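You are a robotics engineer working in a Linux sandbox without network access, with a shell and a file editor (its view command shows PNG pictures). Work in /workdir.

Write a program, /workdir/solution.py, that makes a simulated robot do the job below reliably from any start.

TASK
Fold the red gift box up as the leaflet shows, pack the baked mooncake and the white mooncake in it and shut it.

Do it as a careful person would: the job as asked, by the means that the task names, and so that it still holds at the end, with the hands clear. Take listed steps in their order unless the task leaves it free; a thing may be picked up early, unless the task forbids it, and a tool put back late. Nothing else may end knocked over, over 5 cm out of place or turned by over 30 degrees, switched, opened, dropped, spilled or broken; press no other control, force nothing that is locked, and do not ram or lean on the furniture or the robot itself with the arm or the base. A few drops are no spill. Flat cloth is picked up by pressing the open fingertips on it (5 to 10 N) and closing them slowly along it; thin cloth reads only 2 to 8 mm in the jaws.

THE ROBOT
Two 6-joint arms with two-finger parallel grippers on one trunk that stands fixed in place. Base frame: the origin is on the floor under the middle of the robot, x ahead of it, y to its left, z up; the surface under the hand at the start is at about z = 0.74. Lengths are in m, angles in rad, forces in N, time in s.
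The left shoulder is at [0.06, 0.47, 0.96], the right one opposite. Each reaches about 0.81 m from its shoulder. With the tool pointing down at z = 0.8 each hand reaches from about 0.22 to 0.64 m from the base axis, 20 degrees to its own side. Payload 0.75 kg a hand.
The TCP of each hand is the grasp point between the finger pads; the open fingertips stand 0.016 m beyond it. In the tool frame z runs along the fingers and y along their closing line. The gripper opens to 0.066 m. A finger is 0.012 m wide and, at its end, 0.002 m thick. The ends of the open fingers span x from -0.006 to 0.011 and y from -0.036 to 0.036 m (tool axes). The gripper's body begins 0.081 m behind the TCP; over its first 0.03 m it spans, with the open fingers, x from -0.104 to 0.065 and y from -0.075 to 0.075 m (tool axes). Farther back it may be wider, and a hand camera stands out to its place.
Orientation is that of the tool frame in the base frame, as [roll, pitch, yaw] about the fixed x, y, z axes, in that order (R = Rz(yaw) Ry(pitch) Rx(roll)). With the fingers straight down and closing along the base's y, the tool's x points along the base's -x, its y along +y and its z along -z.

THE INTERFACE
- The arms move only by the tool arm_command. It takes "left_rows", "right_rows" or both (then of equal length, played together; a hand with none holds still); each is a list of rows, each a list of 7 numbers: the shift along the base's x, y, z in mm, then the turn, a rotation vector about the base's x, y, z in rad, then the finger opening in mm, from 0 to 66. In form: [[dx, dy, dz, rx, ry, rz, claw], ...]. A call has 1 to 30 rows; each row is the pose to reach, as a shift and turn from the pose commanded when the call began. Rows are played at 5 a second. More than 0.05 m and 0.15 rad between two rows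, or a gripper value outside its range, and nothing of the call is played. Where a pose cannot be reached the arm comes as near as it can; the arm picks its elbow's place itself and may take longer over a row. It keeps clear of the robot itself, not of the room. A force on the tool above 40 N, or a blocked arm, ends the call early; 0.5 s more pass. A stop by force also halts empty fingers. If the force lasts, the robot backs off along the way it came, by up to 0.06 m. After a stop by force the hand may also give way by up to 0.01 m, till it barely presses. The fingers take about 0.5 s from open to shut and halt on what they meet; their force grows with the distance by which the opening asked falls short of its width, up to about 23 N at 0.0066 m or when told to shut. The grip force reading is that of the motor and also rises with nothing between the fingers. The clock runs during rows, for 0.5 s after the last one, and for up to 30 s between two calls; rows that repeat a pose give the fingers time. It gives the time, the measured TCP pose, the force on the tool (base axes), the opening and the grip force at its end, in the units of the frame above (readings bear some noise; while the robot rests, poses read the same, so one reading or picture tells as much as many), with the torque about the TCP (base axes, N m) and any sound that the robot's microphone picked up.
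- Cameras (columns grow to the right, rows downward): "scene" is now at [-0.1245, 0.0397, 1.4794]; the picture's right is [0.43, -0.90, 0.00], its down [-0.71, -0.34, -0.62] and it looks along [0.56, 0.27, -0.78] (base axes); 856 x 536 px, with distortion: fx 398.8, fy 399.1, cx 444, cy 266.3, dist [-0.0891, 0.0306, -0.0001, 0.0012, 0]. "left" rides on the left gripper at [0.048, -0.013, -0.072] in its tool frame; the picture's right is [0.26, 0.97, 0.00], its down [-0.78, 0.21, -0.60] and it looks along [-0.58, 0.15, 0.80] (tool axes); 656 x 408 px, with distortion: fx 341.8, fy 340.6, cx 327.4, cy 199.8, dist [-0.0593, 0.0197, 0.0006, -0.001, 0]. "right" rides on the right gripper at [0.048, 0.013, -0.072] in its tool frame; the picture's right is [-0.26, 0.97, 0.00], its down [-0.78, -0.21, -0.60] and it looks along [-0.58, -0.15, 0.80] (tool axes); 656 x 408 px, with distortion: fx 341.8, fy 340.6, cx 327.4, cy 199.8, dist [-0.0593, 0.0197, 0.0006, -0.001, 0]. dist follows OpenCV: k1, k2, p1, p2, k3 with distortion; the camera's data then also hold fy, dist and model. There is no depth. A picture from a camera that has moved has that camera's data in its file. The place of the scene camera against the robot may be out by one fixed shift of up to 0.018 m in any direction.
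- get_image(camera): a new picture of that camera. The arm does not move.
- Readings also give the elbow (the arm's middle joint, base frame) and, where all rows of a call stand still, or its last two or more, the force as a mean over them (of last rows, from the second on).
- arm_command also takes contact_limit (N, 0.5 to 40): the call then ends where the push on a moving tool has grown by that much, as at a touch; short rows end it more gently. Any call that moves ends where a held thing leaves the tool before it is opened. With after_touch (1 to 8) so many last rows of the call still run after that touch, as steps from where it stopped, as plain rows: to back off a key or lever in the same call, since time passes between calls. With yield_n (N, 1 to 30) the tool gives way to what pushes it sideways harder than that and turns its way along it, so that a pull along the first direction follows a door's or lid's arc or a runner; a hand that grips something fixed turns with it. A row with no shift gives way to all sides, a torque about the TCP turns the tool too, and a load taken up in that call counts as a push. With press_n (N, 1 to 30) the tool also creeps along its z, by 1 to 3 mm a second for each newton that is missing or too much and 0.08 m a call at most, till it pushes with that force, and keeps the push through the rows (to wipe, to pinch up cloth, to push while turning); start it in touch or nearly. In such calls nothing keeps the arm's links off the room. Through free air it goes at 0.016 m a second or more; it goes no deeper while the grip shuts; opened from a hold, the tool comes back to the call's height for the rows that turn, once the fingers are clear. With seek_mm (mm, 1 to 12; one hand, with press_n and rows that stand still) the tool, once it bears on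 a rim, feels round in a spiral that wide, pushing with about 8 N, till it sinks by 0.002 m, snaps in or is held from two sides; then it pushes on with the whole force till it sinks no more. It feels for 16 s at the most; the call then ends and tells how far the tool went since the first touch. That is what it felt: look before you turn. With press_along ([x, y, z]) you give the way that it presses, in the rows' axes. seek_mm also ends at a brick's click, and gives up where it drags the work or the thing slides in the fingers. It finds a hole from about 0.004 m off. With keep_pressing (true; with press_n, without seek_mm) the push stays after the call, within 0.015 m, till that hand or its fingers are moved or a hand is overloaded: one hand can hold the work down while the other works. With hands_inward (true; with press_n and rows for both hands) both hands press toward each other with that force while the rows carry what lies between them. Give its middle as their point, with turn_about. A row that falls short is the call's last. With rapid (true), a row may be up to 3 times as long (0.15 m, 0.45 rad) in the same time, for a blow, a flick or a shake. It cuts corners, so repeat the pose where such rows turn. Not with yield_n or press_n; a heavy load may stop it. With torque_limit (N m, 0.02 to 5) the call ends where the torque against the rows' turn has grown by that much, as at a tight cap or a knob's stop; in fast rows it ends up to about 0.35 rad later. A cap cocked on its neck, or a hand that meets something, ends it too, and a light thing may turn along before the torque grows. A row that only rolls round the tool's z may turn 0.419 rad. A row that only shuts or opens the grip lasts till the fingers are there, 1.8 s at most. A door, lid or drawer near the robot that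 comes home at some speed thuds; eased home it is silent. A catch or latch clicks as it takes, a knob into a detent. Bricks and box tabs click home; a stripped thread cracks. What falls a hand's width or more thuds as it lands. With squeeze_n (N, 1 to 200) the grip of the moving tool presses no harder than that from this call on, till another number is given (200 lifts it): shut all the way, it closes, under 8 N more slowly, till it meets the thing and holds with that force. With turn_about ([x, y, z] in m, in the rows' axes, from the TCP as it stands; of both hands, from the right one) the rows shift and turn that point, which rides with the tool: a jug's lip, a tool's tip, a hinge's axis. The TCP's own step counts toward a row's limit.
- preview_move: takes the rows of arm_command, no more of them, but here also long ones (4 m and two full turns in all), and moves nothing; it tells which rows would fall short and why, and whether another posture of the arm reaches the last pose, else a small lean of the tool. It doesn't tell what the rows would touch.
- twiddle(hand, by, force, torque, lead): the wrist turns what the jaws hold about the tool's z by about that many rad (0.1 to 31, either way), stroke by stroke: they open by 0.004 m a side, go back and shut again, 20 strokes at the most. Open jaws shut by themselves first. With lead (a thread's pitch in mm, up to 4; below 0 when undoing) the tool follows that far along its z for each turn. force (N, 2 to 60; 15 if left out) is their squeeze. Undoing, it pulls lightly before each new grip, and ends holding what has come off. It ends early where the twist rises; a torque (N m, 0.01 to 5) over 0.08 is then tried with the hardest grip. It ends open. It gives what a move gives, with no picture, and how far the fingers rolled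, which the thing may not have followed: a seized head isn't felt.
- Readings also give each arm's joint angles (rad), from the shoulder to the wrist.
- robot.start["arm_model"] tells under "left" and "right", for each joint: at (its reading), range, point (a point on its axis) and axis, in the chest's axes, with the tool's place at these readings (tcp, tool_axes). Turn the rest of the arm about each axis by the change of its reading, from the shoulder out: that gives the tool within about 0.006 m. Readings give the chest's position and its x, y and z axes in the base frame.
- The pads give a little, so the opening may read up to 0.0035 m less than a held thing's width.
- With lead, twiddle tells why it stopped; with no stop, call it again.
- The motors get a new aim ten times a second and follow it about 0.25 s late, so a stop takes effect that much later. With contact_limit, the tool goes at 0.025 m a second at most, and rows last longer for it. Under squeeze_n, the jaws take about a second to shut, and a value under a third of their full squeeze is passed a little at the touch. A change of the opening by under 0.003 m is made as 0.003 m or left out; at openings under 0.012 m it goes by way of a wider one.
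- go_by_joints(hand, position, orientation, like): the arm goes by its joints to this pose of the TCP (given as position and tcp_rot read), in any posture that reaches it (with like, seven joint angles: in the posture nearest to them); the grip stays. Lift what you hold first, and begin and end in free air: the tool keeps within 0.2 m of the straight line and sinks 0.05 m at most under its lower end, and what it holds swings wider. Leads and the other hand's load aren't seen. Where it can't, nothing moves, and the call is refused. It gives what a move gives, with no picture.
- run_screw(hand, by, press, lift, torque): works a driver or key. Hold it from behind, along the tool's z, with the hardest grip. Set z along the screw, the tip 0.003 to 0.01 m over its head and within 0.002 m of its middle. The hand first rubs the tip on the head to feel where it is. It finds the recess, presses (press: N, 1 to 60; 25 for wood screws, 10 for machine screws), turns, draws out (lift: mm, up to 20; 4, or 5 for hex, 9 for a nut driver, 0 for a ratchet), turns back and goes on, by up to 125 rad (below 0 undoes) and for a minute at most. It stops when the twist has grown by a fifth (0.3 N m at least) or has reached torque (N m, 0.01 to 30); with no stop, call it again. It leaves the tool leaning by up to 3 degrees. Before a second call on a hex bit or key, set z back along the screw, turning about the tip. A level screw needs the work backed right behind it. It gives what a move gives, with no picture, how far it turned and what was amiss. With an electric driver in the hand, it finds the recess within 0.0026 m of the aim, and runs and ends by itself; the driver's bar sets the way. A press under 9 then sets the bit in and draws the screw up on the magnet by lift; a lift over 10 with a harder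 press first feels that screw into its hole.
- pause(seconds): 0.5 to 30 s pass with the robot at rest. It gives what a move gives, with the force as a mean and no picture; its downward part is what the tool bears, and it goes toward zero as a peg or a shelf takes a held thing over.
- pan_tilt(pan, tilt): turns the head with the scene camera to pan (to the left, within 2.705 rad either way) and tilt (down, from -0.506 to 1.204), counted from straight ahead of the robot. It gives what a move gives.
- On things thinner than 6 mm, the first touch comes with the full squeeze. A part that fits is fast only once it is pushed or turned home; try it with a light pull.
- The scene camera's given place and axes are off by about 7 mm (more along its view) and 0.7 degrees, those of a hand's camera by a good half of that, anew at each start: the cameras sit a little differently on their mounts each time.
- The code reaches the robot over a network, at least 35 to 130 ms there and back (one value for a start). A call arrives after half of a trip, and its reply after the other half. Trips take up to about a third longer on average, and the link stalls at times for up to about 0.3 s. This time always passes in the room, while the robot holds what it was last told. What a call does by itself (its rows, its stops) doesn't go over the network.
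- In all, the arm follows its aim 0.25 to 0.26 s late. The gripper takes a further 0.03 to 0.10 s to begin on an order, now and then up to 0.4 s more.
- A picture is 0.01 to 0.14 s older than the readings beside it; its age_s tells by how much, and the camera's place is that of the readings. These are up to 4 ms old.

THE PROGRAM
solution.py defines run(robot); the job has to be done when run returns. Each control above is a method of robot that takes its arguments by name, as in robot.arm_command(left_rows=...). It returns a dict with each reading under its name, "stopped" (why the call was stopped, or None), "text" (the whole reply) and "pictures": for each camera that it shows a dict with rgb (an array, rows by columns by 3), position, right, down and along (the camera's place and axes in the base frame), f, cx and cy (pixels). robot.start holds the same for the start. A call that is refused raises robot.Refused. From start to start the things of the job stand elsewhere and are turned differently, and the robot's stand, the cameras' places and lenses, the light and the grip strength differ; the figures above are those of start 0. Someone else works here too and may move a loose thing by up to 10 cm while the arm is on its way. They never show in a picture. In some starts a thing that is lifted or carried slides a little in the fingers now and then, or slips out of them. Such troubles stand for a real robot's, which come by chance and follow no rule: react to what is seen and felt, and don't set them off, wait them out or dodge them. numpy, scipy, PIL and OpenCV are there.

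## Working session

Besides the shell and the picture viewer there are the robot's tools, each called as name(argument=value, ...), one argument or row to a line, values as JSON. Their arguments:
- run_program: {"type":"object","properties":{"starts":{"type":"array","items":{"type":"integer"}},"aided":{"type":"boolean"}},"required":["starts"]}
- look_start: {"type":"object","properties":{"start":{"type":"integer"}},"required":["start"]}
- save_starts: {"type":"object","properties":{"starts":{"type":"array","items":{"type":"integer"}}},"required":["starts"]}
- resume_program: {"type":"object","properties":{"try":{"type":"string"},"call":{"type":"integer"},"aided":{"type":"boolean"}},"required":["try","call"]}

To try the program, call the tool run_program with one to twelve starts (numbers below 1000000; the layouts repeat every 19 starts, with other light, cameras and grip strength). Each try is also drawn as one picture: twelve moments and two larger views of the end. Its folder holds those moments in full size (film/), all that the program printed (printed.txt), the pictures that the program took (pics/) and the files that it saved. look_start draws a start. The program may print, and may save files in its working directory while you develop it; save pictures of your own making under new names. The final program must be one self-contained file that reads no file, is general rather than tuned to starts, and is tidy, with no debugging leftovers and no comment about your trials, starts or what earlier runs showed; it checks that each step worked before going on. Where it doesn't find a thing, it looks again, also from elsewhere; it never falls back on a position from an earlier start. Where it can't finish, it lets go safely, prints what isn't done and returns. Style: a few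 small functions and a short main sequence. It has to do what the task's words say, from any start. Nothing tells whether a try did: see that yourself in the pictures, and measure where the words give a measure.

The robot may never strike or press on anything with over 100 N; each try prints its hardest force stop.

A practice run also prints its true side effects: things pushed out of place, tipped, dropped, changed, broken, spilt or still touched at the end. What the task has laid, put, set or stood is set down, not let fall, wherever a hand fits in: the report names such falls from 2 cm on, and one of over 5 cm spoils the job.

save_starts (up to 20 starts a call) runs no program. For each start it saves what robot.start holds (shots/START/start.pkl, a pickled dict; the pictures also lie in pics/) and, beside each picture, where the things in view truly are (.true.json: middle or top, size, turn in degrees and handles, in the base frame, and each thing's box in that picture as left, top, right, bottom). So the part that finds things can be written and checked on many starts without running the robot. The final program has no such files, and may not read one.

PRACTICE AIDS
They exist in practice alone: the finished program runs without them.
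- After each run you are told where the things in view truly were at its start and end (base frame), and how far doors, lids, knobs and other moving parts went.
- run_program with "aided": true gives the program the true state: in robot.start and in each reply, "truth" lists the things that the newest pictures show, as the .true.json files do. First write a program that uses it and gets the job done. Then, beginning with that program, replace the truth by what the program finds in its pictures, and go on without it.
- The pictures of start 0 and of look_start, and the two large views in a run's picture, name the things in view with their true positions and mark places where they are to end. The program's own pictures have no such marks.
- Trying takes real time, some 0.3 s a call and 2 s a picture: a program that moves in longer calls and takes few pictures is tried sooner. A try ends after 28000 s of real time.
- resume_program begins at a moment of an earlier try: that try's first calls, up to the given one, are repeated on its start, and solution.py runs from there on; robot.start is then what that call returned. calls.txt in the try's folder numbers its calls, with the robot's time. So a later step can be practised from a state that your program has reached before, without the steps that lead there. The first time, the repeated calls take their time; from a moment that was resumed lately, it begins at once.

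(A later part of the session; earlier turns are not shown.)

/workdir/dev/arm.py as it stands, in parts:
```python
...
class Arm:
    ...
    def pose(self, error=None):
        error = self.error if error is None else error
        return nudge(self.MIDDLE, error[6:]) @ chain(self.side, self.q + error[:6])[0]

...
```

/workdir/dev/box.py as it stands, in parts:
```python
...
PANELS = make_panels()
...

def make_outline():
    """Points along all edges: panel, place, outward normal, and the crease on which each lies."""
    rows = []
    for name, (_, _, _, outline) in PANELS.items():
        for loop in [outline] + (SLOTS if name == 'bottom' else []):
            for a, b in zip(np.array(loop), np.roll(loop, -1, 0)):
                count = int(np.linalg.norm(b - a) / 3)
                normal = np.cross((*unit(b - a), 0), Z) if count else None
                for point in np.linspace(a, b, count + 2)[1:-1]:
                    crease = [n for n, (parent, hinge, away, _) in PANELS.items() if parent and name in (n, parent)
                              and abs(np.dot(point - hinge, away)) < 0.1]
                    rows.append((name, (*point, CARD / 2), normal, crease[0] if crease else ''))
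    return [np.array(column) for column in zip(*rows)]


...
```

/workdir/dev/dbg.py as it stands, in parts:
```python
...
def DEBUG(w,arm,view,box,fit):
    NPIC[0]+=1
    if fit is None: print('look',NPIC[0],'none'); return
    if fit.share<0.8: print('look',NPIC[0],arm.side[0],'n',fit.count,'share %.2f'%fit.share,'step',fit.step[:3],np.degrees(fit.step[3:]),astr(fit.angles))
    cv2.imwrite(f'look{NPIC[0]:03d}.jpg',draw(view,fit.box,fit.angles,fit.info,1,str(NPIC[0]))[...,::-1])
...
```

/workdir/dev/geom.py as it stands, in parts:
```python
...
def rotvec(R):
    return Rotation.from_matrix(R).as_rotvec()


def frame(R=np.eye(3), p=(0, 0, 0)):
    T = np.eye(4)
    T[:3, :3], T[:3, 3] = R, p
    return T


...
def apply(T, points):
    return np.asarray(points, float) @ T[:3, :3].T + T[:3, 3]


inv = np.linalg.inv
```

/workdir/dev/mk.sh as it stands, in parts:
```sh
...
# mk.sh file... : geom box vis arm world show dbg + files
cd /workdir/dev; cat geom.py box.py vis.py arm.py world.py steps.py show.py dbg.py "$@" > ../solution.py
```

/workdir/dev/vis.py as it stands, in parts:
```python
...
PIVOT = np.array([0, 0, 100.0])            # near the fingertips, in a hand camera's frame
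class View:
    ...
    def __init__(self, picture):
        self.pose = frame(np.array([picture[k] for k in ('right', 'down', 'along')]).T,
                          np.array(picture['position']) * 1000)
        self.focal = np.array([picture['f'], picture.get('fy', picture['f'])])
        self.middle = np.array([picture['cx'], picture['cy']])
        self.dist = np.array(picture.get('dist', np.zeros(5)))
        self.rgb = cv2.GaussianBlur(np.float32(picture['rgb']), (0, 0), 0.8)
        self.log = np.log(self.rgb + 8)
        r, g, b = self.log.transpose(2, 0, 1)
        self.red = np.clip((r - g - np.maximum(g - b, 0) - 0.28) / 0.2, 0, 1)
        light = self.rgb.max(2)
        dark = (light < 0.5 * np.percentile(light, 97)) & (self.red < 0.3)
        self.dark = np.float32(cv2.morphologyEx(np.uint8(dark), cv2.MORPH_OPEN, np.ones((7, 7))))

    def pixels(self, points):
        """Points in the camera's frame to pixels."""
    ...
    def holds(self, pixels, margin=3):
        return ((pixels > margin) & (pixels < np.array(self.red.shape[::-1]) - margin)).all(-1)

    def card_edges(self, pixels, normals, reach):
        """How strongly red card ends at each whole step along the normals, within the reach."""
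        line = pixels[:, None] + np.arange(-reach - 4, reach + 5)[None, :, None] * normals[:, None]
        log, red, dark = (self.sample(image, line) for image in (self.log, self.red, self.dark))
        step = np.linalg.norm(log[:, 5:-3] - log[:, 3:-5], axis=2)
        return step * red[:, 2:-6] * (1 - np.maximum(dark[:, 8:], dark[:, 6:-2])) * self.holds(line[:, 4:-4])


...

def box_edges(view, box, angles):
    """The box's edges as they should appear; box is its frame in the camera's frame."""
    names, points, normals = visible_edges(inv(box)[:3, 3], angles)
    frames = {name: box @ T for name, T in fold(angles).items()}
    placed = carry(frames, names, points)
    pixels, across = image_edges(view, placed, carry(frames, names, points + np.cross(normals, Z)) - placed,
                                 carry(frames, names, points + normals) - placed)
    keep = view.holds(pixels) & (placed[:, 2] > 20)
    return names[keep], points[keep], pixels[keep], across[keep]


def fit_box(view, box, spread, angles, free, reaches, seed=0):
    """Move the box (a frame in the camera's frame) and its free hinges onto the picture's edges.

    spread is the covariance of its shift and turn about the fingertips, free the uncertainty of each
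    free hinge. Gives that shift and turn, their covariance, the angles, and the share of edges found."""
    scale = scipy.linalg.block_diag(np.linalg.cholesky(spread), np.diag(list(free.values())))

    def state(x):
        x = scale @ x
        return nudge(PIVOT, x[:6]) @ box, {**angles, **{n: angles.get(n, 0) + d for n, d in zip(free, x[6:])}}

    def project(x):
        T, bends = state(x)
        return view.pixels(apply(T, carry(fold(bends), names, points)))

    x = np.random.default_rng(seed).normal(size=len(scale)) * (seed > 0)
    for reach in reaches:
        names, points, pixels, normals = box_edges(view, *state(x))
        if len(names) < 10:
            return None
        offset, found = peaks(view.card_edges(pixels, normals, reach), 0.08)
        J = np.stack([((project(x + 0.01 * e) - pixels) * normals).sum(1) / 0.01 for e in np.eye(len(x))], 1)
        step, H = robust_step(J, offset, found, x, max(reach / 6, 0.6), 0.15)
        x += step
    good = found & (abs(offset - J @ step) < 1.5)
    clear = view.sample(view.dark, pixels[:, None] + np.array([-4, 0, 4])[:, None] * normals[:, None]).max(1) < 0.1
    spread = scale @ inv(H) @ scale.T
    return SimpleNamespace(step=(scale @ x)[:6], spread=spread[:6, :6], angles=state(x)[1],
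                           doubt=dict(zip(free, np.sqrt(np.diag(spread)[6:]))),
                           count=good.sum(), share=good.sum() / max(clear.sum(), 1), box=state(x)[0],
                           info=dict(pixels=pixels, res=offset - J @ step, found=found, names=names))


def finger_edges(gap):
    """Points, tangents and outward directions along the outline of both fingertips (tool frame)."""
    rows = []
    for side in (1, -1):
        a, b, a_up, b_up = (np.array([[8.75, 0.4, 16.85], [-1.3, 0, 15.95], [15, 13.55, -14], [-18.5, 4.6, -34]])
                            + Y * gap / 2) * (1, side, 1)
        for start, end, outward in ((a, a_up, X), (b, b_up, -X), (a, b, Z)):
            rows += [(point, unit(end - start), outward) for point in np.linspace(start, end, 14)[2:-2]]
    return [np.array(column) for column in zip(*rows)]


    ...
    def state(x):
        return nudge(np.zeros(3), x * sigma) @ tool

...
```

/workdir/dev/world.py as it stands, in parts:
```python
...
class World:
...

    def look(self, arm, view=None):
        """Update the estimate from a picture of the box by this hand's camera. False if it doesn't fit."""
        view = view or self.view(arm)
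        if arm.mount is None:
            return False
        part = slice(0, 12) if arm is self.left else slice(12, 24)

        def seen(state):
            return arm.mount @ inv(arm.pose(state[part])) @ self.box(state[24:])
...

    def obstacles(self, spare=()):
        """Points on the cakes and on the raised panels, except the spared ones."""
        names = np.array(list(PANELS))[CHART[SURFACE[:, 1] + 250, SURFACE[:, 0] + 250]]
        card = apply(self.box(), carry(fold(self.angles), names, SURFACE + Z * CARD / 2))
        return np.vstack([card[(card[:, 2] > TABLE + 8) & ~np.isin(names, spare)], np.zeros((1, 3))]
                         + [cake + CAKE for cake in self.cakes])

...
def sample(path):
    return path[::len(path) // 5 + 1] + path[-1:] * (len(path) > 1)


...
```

resume_program(
  try="032_start16",
  call=230,
  aided=true,
)

```text
start 16: the program ran to its end; ended at 473 s after 238 calls; force stops 0; side effects: gift box is still touched; picture: runs/038_start16/film.png
truly, at the start (base frame, m): red gift box middle [0.441, 0.205, 0.741], turned -12.0 degrees; baked mooncake middle [0.414, -0.09, 0.755], turned -27.0 degrees; red gift box inside top [0.441, 0.207, 0.743], turned -12.0 degrees; white mooncake middle [0.461, -0.22, 0.755], turned -89.0 degrees; red gift box left front ear middle [0.32, 0.152, 0.741], turned to -0.0 degrees (shut 90.0, open 0.0); red gift box left side middle [0.336, 0.228, 0.741], turned to -0.0 degrees (shut 90.0, open 0.0); red gift box front wall middle [0.425, 0.13, 0.741], turned to -0.0 degrees (shut 90.0, open 0.0); red gift box wall top middle [0.419, 0.102, 0.741], turned to -0.0 degrees (shut 90.0, open 0.0); red gift box inner wall middle [0.413, 0.074, 0.741], turned to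 -0.0 degrees (shut 90.0, open 0.0); red gift box left back ear middle [0.353, 0.303, 0.741], turned to 0.0 degrees (shut 90.0, open 0.0); red gift box back wall middle [0.457, 0.281, 0.741], turned to -0.0 degrees (shut 90.0, open 0.0); red gift box left lid wing middle [0.381, 0.373, 0.741], turned to 0.0 degrees (shut 90.0, open 0.0); red gift box right front ear middle [0.529, 0.107, 0.741], turned to -0.0 degrees (shut 90.0, open 0.0); red gift box right side middle [0.546, 0.183, 0.741], turned to -0.0 degrees (shut 90.0, open 0.0); red gift box lid middle [0.473, 0.351, 0.741], turned to -0.0 degrees (shut 90.0, open 0.0); red gift box right back ear middle [0.562, 0.258, 0.741], turned to 0.0 degrees (shut 90.0, open 0.0)
truly, at the end (base frame, m): red gift box middle [0.421, 0.159, 0.741], turned 8.0 degrees; baked mooncake middle [0.414, -0.09, 0.755], turned -27.0 degrees; red gift box inside top [0.421, 0.161, 0.743], turned 8.0 degrees; white mooncake middle [0.461, -0.22, 0.755], turned -89.0 degrees; red gift box front wall middle [0.431, 0.083, 0.742], turned to 0.1 degrees (shut 90.0, open 0.0); red gift box right back ear middle [0.517, 0.249, 0.742], turned to 0.1 degrees (shut 90.0, open 0.0); red gift box right side middle [0.528, 0.173, 0.741], turned to 0.0 degrees (shut 90.0, open 0.0); red gift box wall top middle [0.435, 0.054, 0.742], turned to -0.0 degrees (shut 90.0, open 0.0); red gift box inner wall middle [0.439, 0.026, 0.742], turned to -0.0 degrees (shut 90.0, open 0.0); red gift box left front ear middle [0.325, 0.068, 0.742], turned to 0.1 degrees (shut 90.0, open 0.0); red gift box right front ear middle [0.537, 0.096, 0.742], turned to 0.0 degrees (shut 90.0, open 0.0); red gift box left side middle [0.315, 0.145, 0.742], turned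 to 0.0 degrees (shut 90.0, open 0.0); red gift box right lid wing middle [0.495, 0.322, 0.742], turned to 0.1 degrees (shut 90.0, open 0.0); red gift box back wall middle [0.411, 0.236, 0.741], turned to 0.0 degrees (shut 90.0, open 0.0); red gift box lid middle [0.402, 0.307, 0.741], turned to -0.0 degrees (shut 90.0, open 0.0); red gift box left back ear middle [0.305, 0.221, 0.742], turned to 0.0 degrees (shut 90.0, open 0.0)
truly, parts that move: red gift box left front ear turns from 90 (shut) to 0 (open) degrees: -0 at the start, -0 to 0.2 on the way, 0.1 at the end; red gift box left side turns from 90 (shut) to 0 (open) degrees: -0 at the start, -0 to 12.3 on the way, 0 at the end; red gift box front wall turns from 90 (shut) to 0 (open) degrees: -0 at the start, -0 to 0.1 on the way, 0.1 at the end; red gift box wall top turns from 90 (shut) to 0 (open) degrees: -0 at the start, -0 to -0 on the way, -0 at the end; red gift box inner wall turns from 90 (shut) to 0 (open) degrees: -0 at the start, -0 to -0 on the way, -0 at the end; red gift box left back ear turns from 90 (shut) to 0 (open) degrees: 0 at the start, 0 to 0.1 on the way, 0 at the end; red gift box back wall turns from 90 (shut) to 0 (open) degrees: -0 at the start, -0 to -0 on the way, 0 at the end; red gift box left lid wing turns from 90 (shut) to 0 (open) degrees: 0 at the start, 0 to 0.1 on the way, 0.1 at the end
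right [-0.1  0.1  0.1  0.9 -2.1  1. ] [-2.5 -1.4  0.9] [431.5 156. ] -0.6074691934360882
side- 0 -1 strain 0.3 16
4 8 1.5 2  (49.2 -0.4|0.4) (48.6 9.6|11.4)
4 8 1.5 0  (49.4 -0.9|-0.0) (43.2 12.3|0.0)
4 12 1.5 2  (51.3 -1.2|0.0) (48.3 8.8|10.2)
10 8 1.5 2  (52.2 -1.1|0.0) (42.6 12.9|0.3)
10 12 1.5 2  (48.9 0.5|0.3) (40.3 15.6|0.0)
4 8 0.3 2  (50.1 0.5|0.0) (42.8 13.7|0.1)
4 5 1.5 2  (50.8 0.1|0.1) (48.5 11.6|0.0)
side- 20 -1 strain 0.8 62
4 8 1.5 2  (49.7 1.8|0.1) (47.8 12.3|11.9)
4 8 1.5 0  (49.1 1.6|0.0) (42.4 16.1|0.0)
4 12 1.5 2  (48.4 1.7|0.3) (46.1 12.8|12.2)
10 8 1.5 2  (50.1 1.9|0.1) (41.2 17.6|0.0)
10 12 1.5 2  (48.9 1.9|0.2) (46.6 12.7|12.3)
4 8 0.3 2  (50.5 1.5|0.1) (48.4 12.4|11.6)
4 5 1.5 2  (50.5 1.6|-0.0) (44.3 15.2|0.0)
side+ -20 -1 strain 0.7 76
4 8 1.5 2  (50.7 1.5|0.2) (47.5 6.6|5.5)
4 8 1.5 0  (49.5 1.5|0.3) (47.3 6.3|5.8)
4 12 1.5 2  (49.4 1.5|0.2) (46.9 6.9|6.1)
10 8 1.5 2  (50.2 1.8|0.1) (47.0 6.7|5.8)
10 12 1.5 2  (49.4 1.9|0.3) (46.9 5.9|4.9)
4 8 0.3 2  (49.2 1.5|0.4) (47.6 7.9|7.4)
4 5 1.5 2  (50.6 1.4|0.0) (48.0 8.4|7.7)
side+ -30 -1 strain 0.6 87
4 8 1.5 2  (49.8 2.7|0.0) (47.6 8.4|6.7)
4 8 1.5 0  (49.3 2.3|0.1) (47.9 8.0|6.2)
4 12 1.5 2  (49.3 2.6|0.2) (47.5 8.8|7.2)
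10 8 1.5 2  (50.4 2.7|0.0) (47.9 9.2|7.4)
10 12 1.5 2  (49.4 2.9|0.0) (46.2 8.9|7.0)
4 8 0.3 2  (49.5 2.5|0.0) (47.2 9.5|8.1)
4 5 1.5 2  (51.2 2.8|0.0) (48.4 10.2|8.5)
```

```bash
cd /workdir; cat dev/looks.py dev/show.py dev/e21.py; ls runs/033_start16 | head -40; cat runs/033_start16/printed.txt | tail -30
```

```text
import sys,glob,cv2,numpy as np
d=sorted(glob.glob(f'/workdir/runs/{int(sys.argv[1]):03d}_start'+(sys.argv[2] if sys.argv[2]!='-' else '*')))[0]
ids=[int(x) for x in sys.argv[3:]]
fs=[f'{d}/look{i:03d}.jpg' for i in ids] if ids else sorted(glob.glob(d+'/look*.jpg'))[-6:]
ims=[cv2.imread(f) for f in fs]; ims=[i for i in ims if i is not None]
c=min(len(ims),2 if len(ims)<=4 else 3)
while len(ims)%c: ims.append(ims[0]*0)
cv2.imwrite('/tmp/a.png',np.vstack([np.hstack(ims[i:i+c]) for i in range(0,len(ims),c)]))
def draw(view, box, angles, info=None, zoom=1.5, text=''):
    im=(255*(np.clip(view.rgb,0,255)/255)**0.7).astype(np.uint8)
    im=cv2.resize(im,None,fx=zoom,fy=zoom,interpolation=cv2.INTER_CUBIC)
    if info is not None:
        for p,r,f in zip(info['pixels'],info['res'],info['found']):
            cv2.circle(im,tuple(np.int32(((p+0.5)*zoom-0.5)*16)),20,(0,255,0) if f and abs(r)<1.2 else (255,255,0) if f else (0,0,255),-1,cv2.LINE_AA,4)
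    elif box is not None:
        for p in box_edges(view,box,angles)[2]: cv2.circle(im,tuple(np.int32(((p+0.5)*zoom-0.5)*16)),20,(0,255,255),-1,cv2.LINE_AA,4)
    cv2.putText(im,text,(5,18),0,0.55,(0,255,255),2)
    return im
def sheet(ims,cols,path='/tmp/a.png'):
    h=max(i.shape[0] for i in ims); w=max(i.shape[1] for i in ims)
    ims=[np.pad(i,((0,h-i.shape[0]),(0,w-i.shape[1]),(0,0))) for i in ims]
    while len(ims)%cols: ims.append(ims[0]*0)
    cv2.imwrite(path,np.vstack([np.hstack(ims[i:i+cols]) for i in range(0,len(ims),cols)])[...,::-1])
def run(robot):
    w=load(robot,'/workdir/runs/032_start16/w.pkl'); a=w.left; b=w.right
    w.edge=305; w.cakes=[np.array([414,-90,740.]),np.array([461,-220,740.])]
    a.go(REST['left'])
    calib(w,b); b.go(REST['right'])
    for sign,mark in ((-1,'-'),(1,'+')):
        name='side'+mark; spare=(name,'fear'+mark,'bear'+mark)
        m,h=pair(w,sweeps(w,name,50.5,(-15,15),140),[(sign*10,-15),(0,-35),(-sign*15,-35)],spare,name); arm,path,how=m.arm,m.path,m.how
        hold(w,h); rep(w,w.other(arm),'hold')
        w.travel(arm,raised(frame(p=w.hinge(name)[:3,0]*15)@path[0][0],45),66); w.look(arm)
        for k in range(4):
            end=40 if w.angles[name]<8 else 142
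            sweep(w,arm,name,50.5,how,end,8*(end>90)); w.look(arm); print(name,'seen %.1f'%w.angles[name],tstr(arm.reply))
            if w.angles[name]>62: break
        w.travel(arm,REST[arm.side]); w.other(arm).rise(40)
    save(w)
calls.txt
film
film.png
look001.jpg
look002.jpg
look003.jpg
look004.jpg
look005.jpg
look006.jpg
look007.jpg
look008.jpg
look009.jpg
look010.jpg
pics
printed.txt
solution.py
w.pkl
right [-0.  -0.   0.2  0.9 -2.1  1. ] [-2.4 -0.9  0.5] [431.5 155.9] -0.5863960314873794
  plan side- | l cost 0.00 tilt 27 az -158 cam 94 | r cost 0.97 tilt 40 az -97 cam 83
hold r tip [  0.3 -34.6   6.4] err [0.3 0.4 0.3] gap 0 F [ 0.4 -0.5 10.6] |  box [432. 156. 741.] -1 t0
 bite l tip [-130.6   15.5    1. ] err [ 1.3  0.3 -0.7] gap 66 F [-5.5  4.9  1.7] |  box [432. 156. 741.] -1 t0
 end l tip [-116.    16.4   34.8] err [4.6 1.4 0.5] gap 66 F [-1.4 -0.3 -4.5] |  box [432. 156. 741.] -1 t0
side- seen 0.1  box [432. 156. 741.] -1 t0
 bite l tip [-131.4   15.3    0.9] err [ 0.6  0.1 -0.9] gap 66 F [-6.3  4.4 -0.1] |  box [432. 156. 741.] -1 t0
 end l tip [-115.4   16.2   35.1] err [5.2 1.2 0.8] gap 66 F [-0.4  0.3 -3.9] | side-=9 box [434. 156. 741.] -1 t0
side- seen 9.4 side-=9 box [434. 156. 741.] -1 t0
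 bite l tip [-128.7   13.9    2.6] err [-0.7 -1.4 -1.1] gap 66 F [-6.6  4.3  2.7] | side-=9 box [434. 156. 741.] -1 t0
 end l tip [-50.8  13.7  31.3] err [ 0.8 -1.2  3.3] gap 23 F [-5.2  4.   7.7] | bear-=-2 fear-=-2 side-=136 box [435. 156. 741.] -2 t0
side- seen 71.4 side-=81 box [435. 156. 741.] -2 t0
  plan side+ | l cost 0.59 tilt 21 az 75 cam -90 | r cost 0.90 tilt 40 az -96 cam 84
hold r tip [-15.8 -33.1   6.9] err [-0.8  1.8  0.7] gap 0 F [-2.  -2.   8.9] | side-=81 box [433. 153. 741.] -2 t0
 bite l tip [131.5  16.5   1.7] err [-0.5  1.6 -0.3] gap 66 F [10.8 -3.8 -0.2] | side-=81 box [433. 153. 741.] -2 t0
 end l tip [109.5  10.4  24.5] err [-11.   -4.2  -9.3] gap 66 F [ 8.4 -3.6 -2.8] | side-=81 box [428. 155. 741.] 0 t0
side+ seen 13.8 side-=81 box [428. 155. 741.] 0 t0
 bite l tip [129.7  17.4   1.5] err [ 0.9  2.3 -1.7] gap 66 F [ 7. -1. -2.] | side-=81 box [428. 155. 741.] 0 t0
 end l tip [47.4 15.6 21.7] err [-4.3  0.6 -6.3] gap 24 F [ 0.8 -1.   2.1] | side-=81 box [424. 157. 741.] 3 t0
look 10 l n 156 share 0.50 step [5.2 7.  4.1] [ 0.5  0.9 -2.7] side+=82 side-=72
side+ seen 71.8 side-=81 box [424. 157. 741.] 3 t0
```

View /workdir/runs/033_start16/film.png

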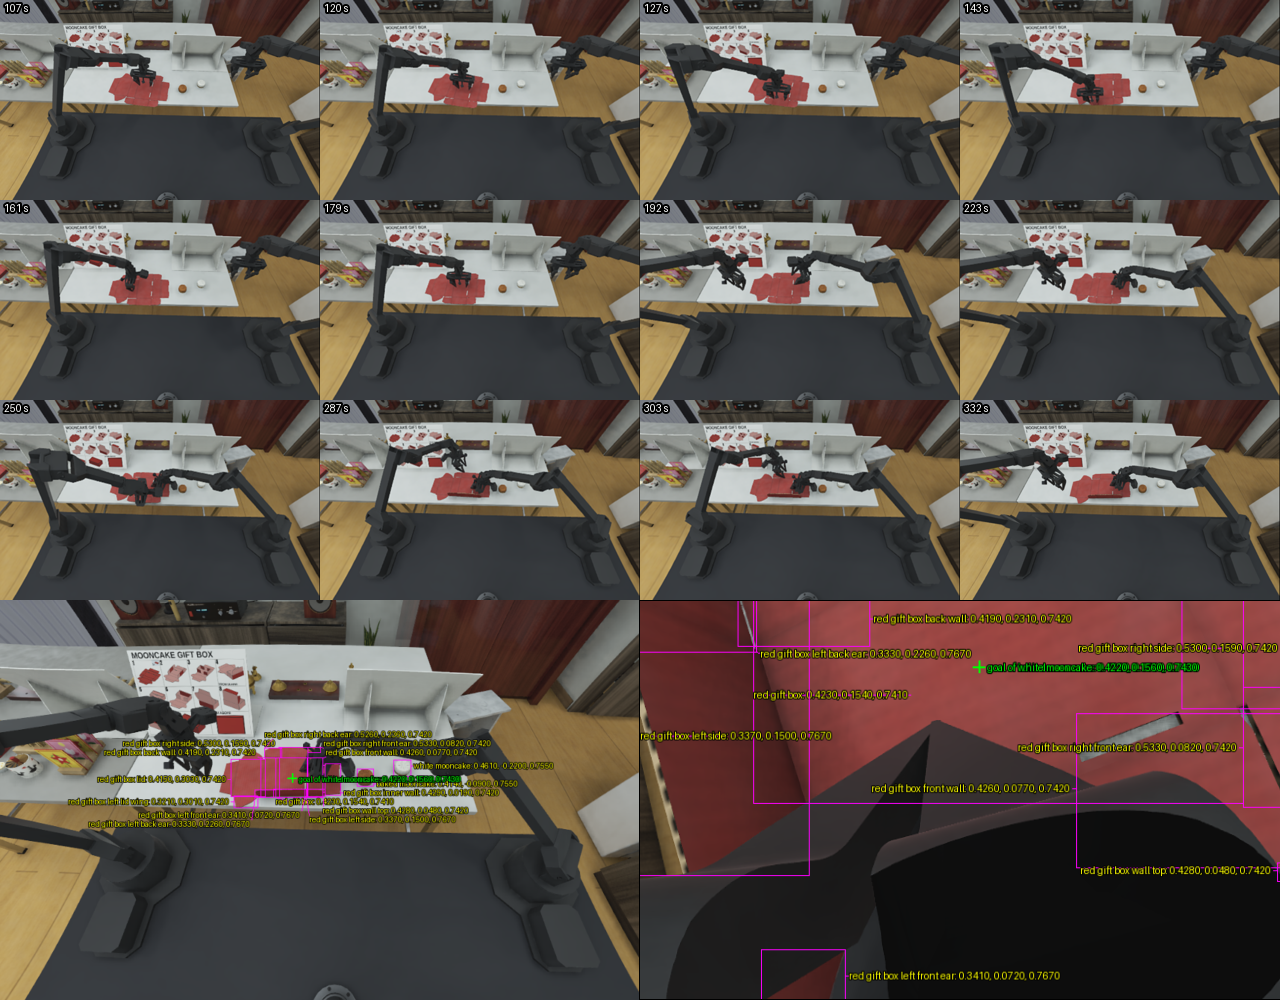

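```bash
cd /workdir; python3 dev/looks.py 33 - 1 2 6 7 8 9 10; ls runs/033_start16/pics | head -30
```

```text
260_left.json
260_left.png
263_right.json
263_right.png
266_right.json
266_right.png
268_right.json
268_right.png
270_right.json
270_right.png
274_right.json
274_right.png
276_right.json
276_right.png
282_left.json
282_left.png
293_left.json
293_left.png
300_left.json
300_left.png
311_left.json
311_left.png
318_left.json
318_left.png
327_left.json
327_left.png
339_left.json
339_left.png
```

View /tmp/a.png

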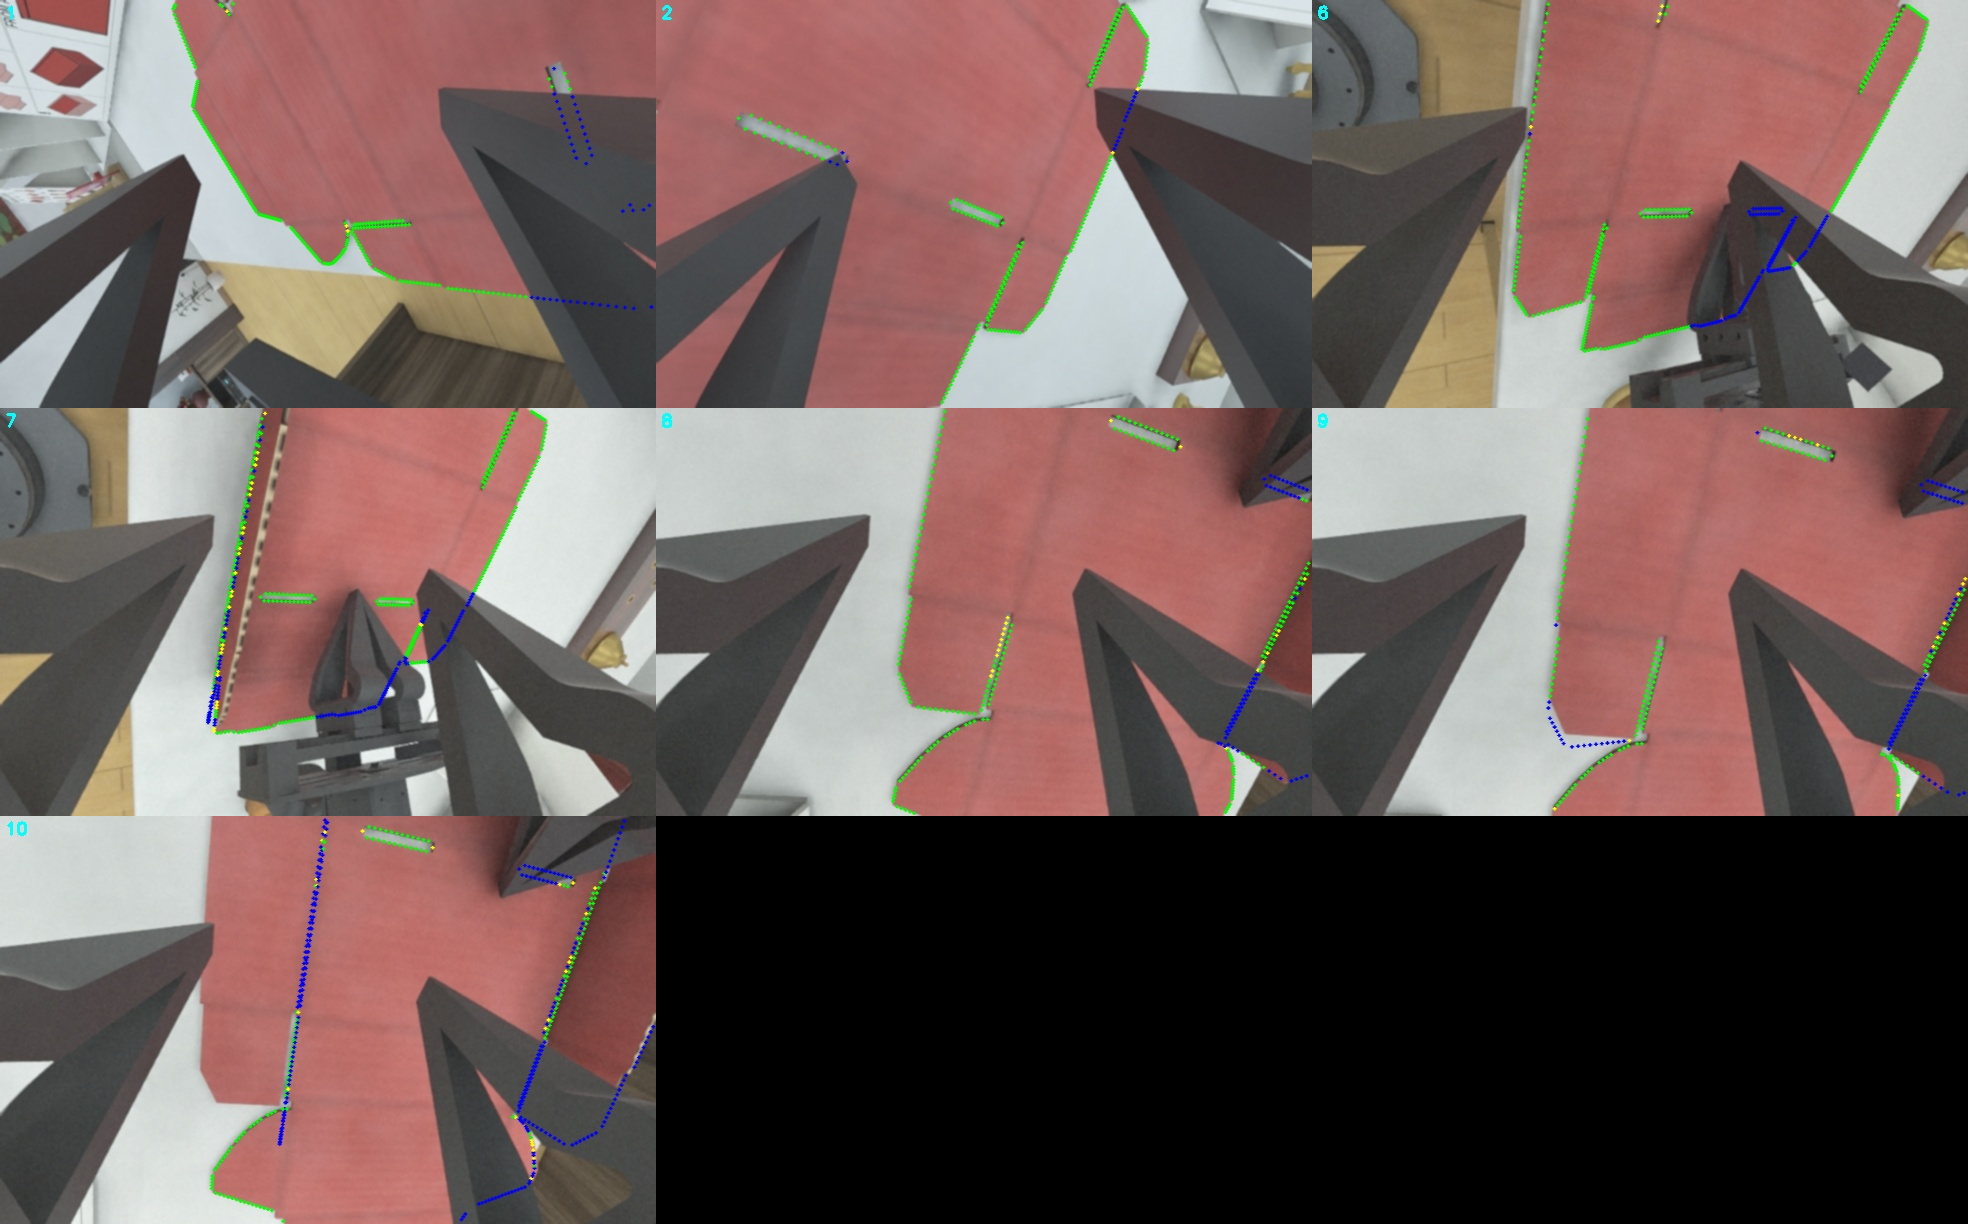

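```bash
cd /workdir/dev; python3 - <<'E'
import re
s=open('vis.py').read()
s=s.replace('''def box_edges(view, box, angles):
    """The box's edges as they should appear; box is its frame in the camera's frame."""
''','''def box_edges(view, box, angles, skip=()):
    """The box's edges as they should appear; box is its frame in the camera's frame."""
''')
s=s.replace('''    keep = view.holds(pixels) & (placed[:, 2] > 20)
    return names[keep], points[keep], pixels[keep], across[keep]
''','''    keep = view.holds(pixels) & (placed[:, 2] > 20) & ~np.isin(names, skip)
    keep[keep] = view.sample(view.near_dark, pixels[keep, None])[:, 0] < 0.5 if keep.any() else []
    return names[keep], points[keep], pixels[keep], across[keep]


def scan_hinge(view, box, angles, name, skip):
    """The angle of this hinge that suits the picture best, whatever was expected."""
    def support(angle):
        _, _, pixels, normals = box_edges(view, box, {**angles, name: angle}, skip)
        strength = view.card_edges(pixels, normals, 3) * (1 - abs(np.arange(-3, 4)) / 8) if len(pixels) else np.zeros((0, 1))
        return (np.interp(strength.max(1), (0.03, 0.15), (-0.6, 0.6)).sum()) - min(abs(angle - angles[name]) / 8, 4)

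    return max(np.arange(-20., 150, 2), key=support)
''')
s=s.replace("def fit_box(view, box, spread, angles, free, reaches, seed=0):","def fit_box(view, box, spread, angles, free, reaches, seed=0, skip=()):")
s=s.replace("box_edges(view, *state(x))","box_edges(view, *state(x), skip)")
s=s.replace('''    clear = view.sample(view.dark, pixels[:, None] + np.array([-4, 0, 4])[:, None] * normals[:, None]).max(1) < 0.1
''','')
s=s.replace("share=good.sum() / max(clear.sum(), 1)","share=good.mean()")
s=s.replace('''np.ones((7, 7))))
''','''np.ones((7, 7))))
        self.near_dark = cv2.dilate(self.dark, np.ones((7, 7)))
''')
open('vis.py','w').write(s)

s=open('box.py').read()
s=s.replace('''def make_outline():''','''def family(names):
    """These panels and all that hang on them."""
    names = list(names)
    for name, (parent, *_) in PANELS.items():
        names += [name] * (parent in names)
    return names


def make_outline():''')
open('box.py','w').write(s)

s=open('world.py').read()
a=s.index("    def look(self, arm, view=None):"); b=s.index("    def obstacles(self")
s=s[:a]+'''    def look(self, arm, *unsure):
        """Update the estimate from this hand's picture, seeking the unsure hinges anew. False if it doesn't fit."""
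        view = self.view(arm)
        if arm.mount is None:
            return False
        part = slice(0, 12) if arm is self.left else slice(12, 24)

        def seen(state):
            return arm.mount @ inv(arm.pose(state[part])) @ self.box(state[24:])

        box, G = seen(self.state), np.zeros((6, 27))
        for i in range(27):
            change = seen(self.state + 1e-4 * np.eye(27)[i]) @ inv(box)
            G[:, i] = np.r_[apply(change, PIVOT) - PIVOT, rotvec(change[:3, :3])] / 1e-4
        spread = G @ self.spread @ G.T + np.diag(self.JITTER ** 2)
        fit = find_edges(view, box, spread, self.angles, self.doubt, unsure)
        DEBUG(self, arm, view, box, fit)
        if fit is None or fit.count < 40 or fit.share < 0.6:
            return False
        gain = self.spread @ G.T @ inv(spread)
        self.state += gain @ fit.step
        self.spread -= gain @ (spread - fit.spread) @ gain.T
        self.angles, self.doubt = fit.angles, {name: max(doubt, 1.5) for name, doubt in fit.doubt.items()}
        return all(fit.support[name] > 12 and fit.doubt[name] < 2.5 for name in unsure)

'''+s[b:]
open('world.py','w').write(s)

s=open('vis.py').read()
s=s.replace('''def finger_edges(gap):''','''def find_edges(view, box, spread, angles, doubt, unsure):
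    """The best fit from several starts: first without the unsure hinges, which are then sought one by one."""
    wide = np.sqrt(np.trace(spread[:3, :3])) > 6 or any(d > 6 for n, d in doubt.items() if n not in unsure)
    fit = None
    for seed in range(12):
        new = fit_box(view, box, spread, angles, doubt, (40, 40) * int(wide) + (24, 14, 8, 5, 3, 3),
                      np.random.default_rng(seed).normal(size=6 + len(doubt)) * (seed > 0), family(unsure))
        if new and (fit is None or new.count > fit.count):
            fit = new
        if fit and fit.share > 0.8 - 0.03 * seed:
            break
    if fit and unsure:
        angles = dict(fit.angles)
        for i, name in enumerate(unsure):
            angles[name] = scan_hinge(view, fit.box, angles, name, family(unsure[i + 1:]))
        start = np.r_[np.linalg.solve(np.linalg.cholesky(spread), fit.step), np.zeros(len(doubt))]
        fit = fit_box(view, box, spread, angles, {**doubt, **dict.fromkeys(unsure, 6)}, (8, 5, 3, 3), start)
    return fit


def finger_edges(gap):''')
s=s.replace("def fit_box(view, box, spread, angles, free, reaches, seed=0, skip=()):","def fit_box(view, box, spread, angles, free, reaches, x, skip=()):")
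s=s.replace("    x = np.random.default_rng(seed).normal(size=len(scale)) * (seed > 0)\n","")
s=s.replace("count=good.sum(),","support={n: np.isin(names[good], family([n])).sum() for n in free},\n                           count=good.sum(),")
open('vis.py','w').write(s)
E
grep -n "def fit_box" -A38 vis.py
```

```text
94:def fit_box(view, box, spread, angles, free, reaches, x, skip=()):
95-    """Move the box (a frame in the camera's frame) and its free hinges onto the picture's edges.
96-
97-    spread is the covariance of its shift and turn about the fingertips, free the uncertainty of each
98-    free hinge. Gives that shift and turn, their covariance, the angles, and the share of edges found."""
99-    scale = scipy.linalg.block_diag(np.linalg.cholesky(spread), np.diag(list(free.values())))
100-
101-    def state(x):
102-        x = scale @ x
103-        return nudge(PIVOT, x[:6]) @ box, {**angles, **{n: angles.get(n, 0) + d for n, d in zip(free, x[6:])}}
104-
105-    def project(x):
106-        T, bends = state(x)
107-        return view.pixels(apply(T, carry(fold(bends), names, points)))
108-
109-    for reach in reaches:
110-        names, points, pixels, normals = box_edges(view, *state(x), skip)
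111-        if len(names) < 10:
112-            return None
113-        offset, found = peaks(view.card_edges(pixels, normals, reach), 0.08)
114-        J = np.stack([((project(x + 0.01 * e) - pixels) * normals).sum(1) / 0.01 for e in np.eye(len(x))], 1)
115-        step, H = robust_step(J, offset, found, x, max(reach / 6, 0.6), 0.15)
116-        x += step
117-    good = found & (abs(offset - J @ step) < 1.5)
118-    spread = scale @ inv(H) @ scale.T
119-    return SimpleNamespace(step=(scale @ x)[:6], spread=spread[:6, :6], angles=state(x)[1],
120-                           doubt=dict(zip(free, np.sqrt(np.diag(spread)[6:]))),
121-                           support={n: np.isin(names[good], family([n])).sum() for n in free},
122-                           count=good.sum(), share=good.mean(), box=state(x)[0],
123-                           info=dict(pixels=pixels, res=offset - J @ step, found=found, names=names))
124-
125-
126-def find_edges(view, box, spread, angles, doubt, unsure):
127-    """The best fit from several starts: first without the unsure hinges, which are then sought one by one."""
128-    wide = np.sqrt(np.trace(spread[:3, :3])) > 6 or any(d > 6 for n, d in doubt.items() if n not in unsure)
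129-    fit = None
130-    for seed in range(12):
131-        new = fit_box(view, box, spread, angles, doubt, (40, 40) * int(wide) + (24, 14, 8, 5, 3, 3),
132-                      np.random.default_rng(seed).normal(size=6 + len(doubt)) * (seed > 0), family(unsure))
```

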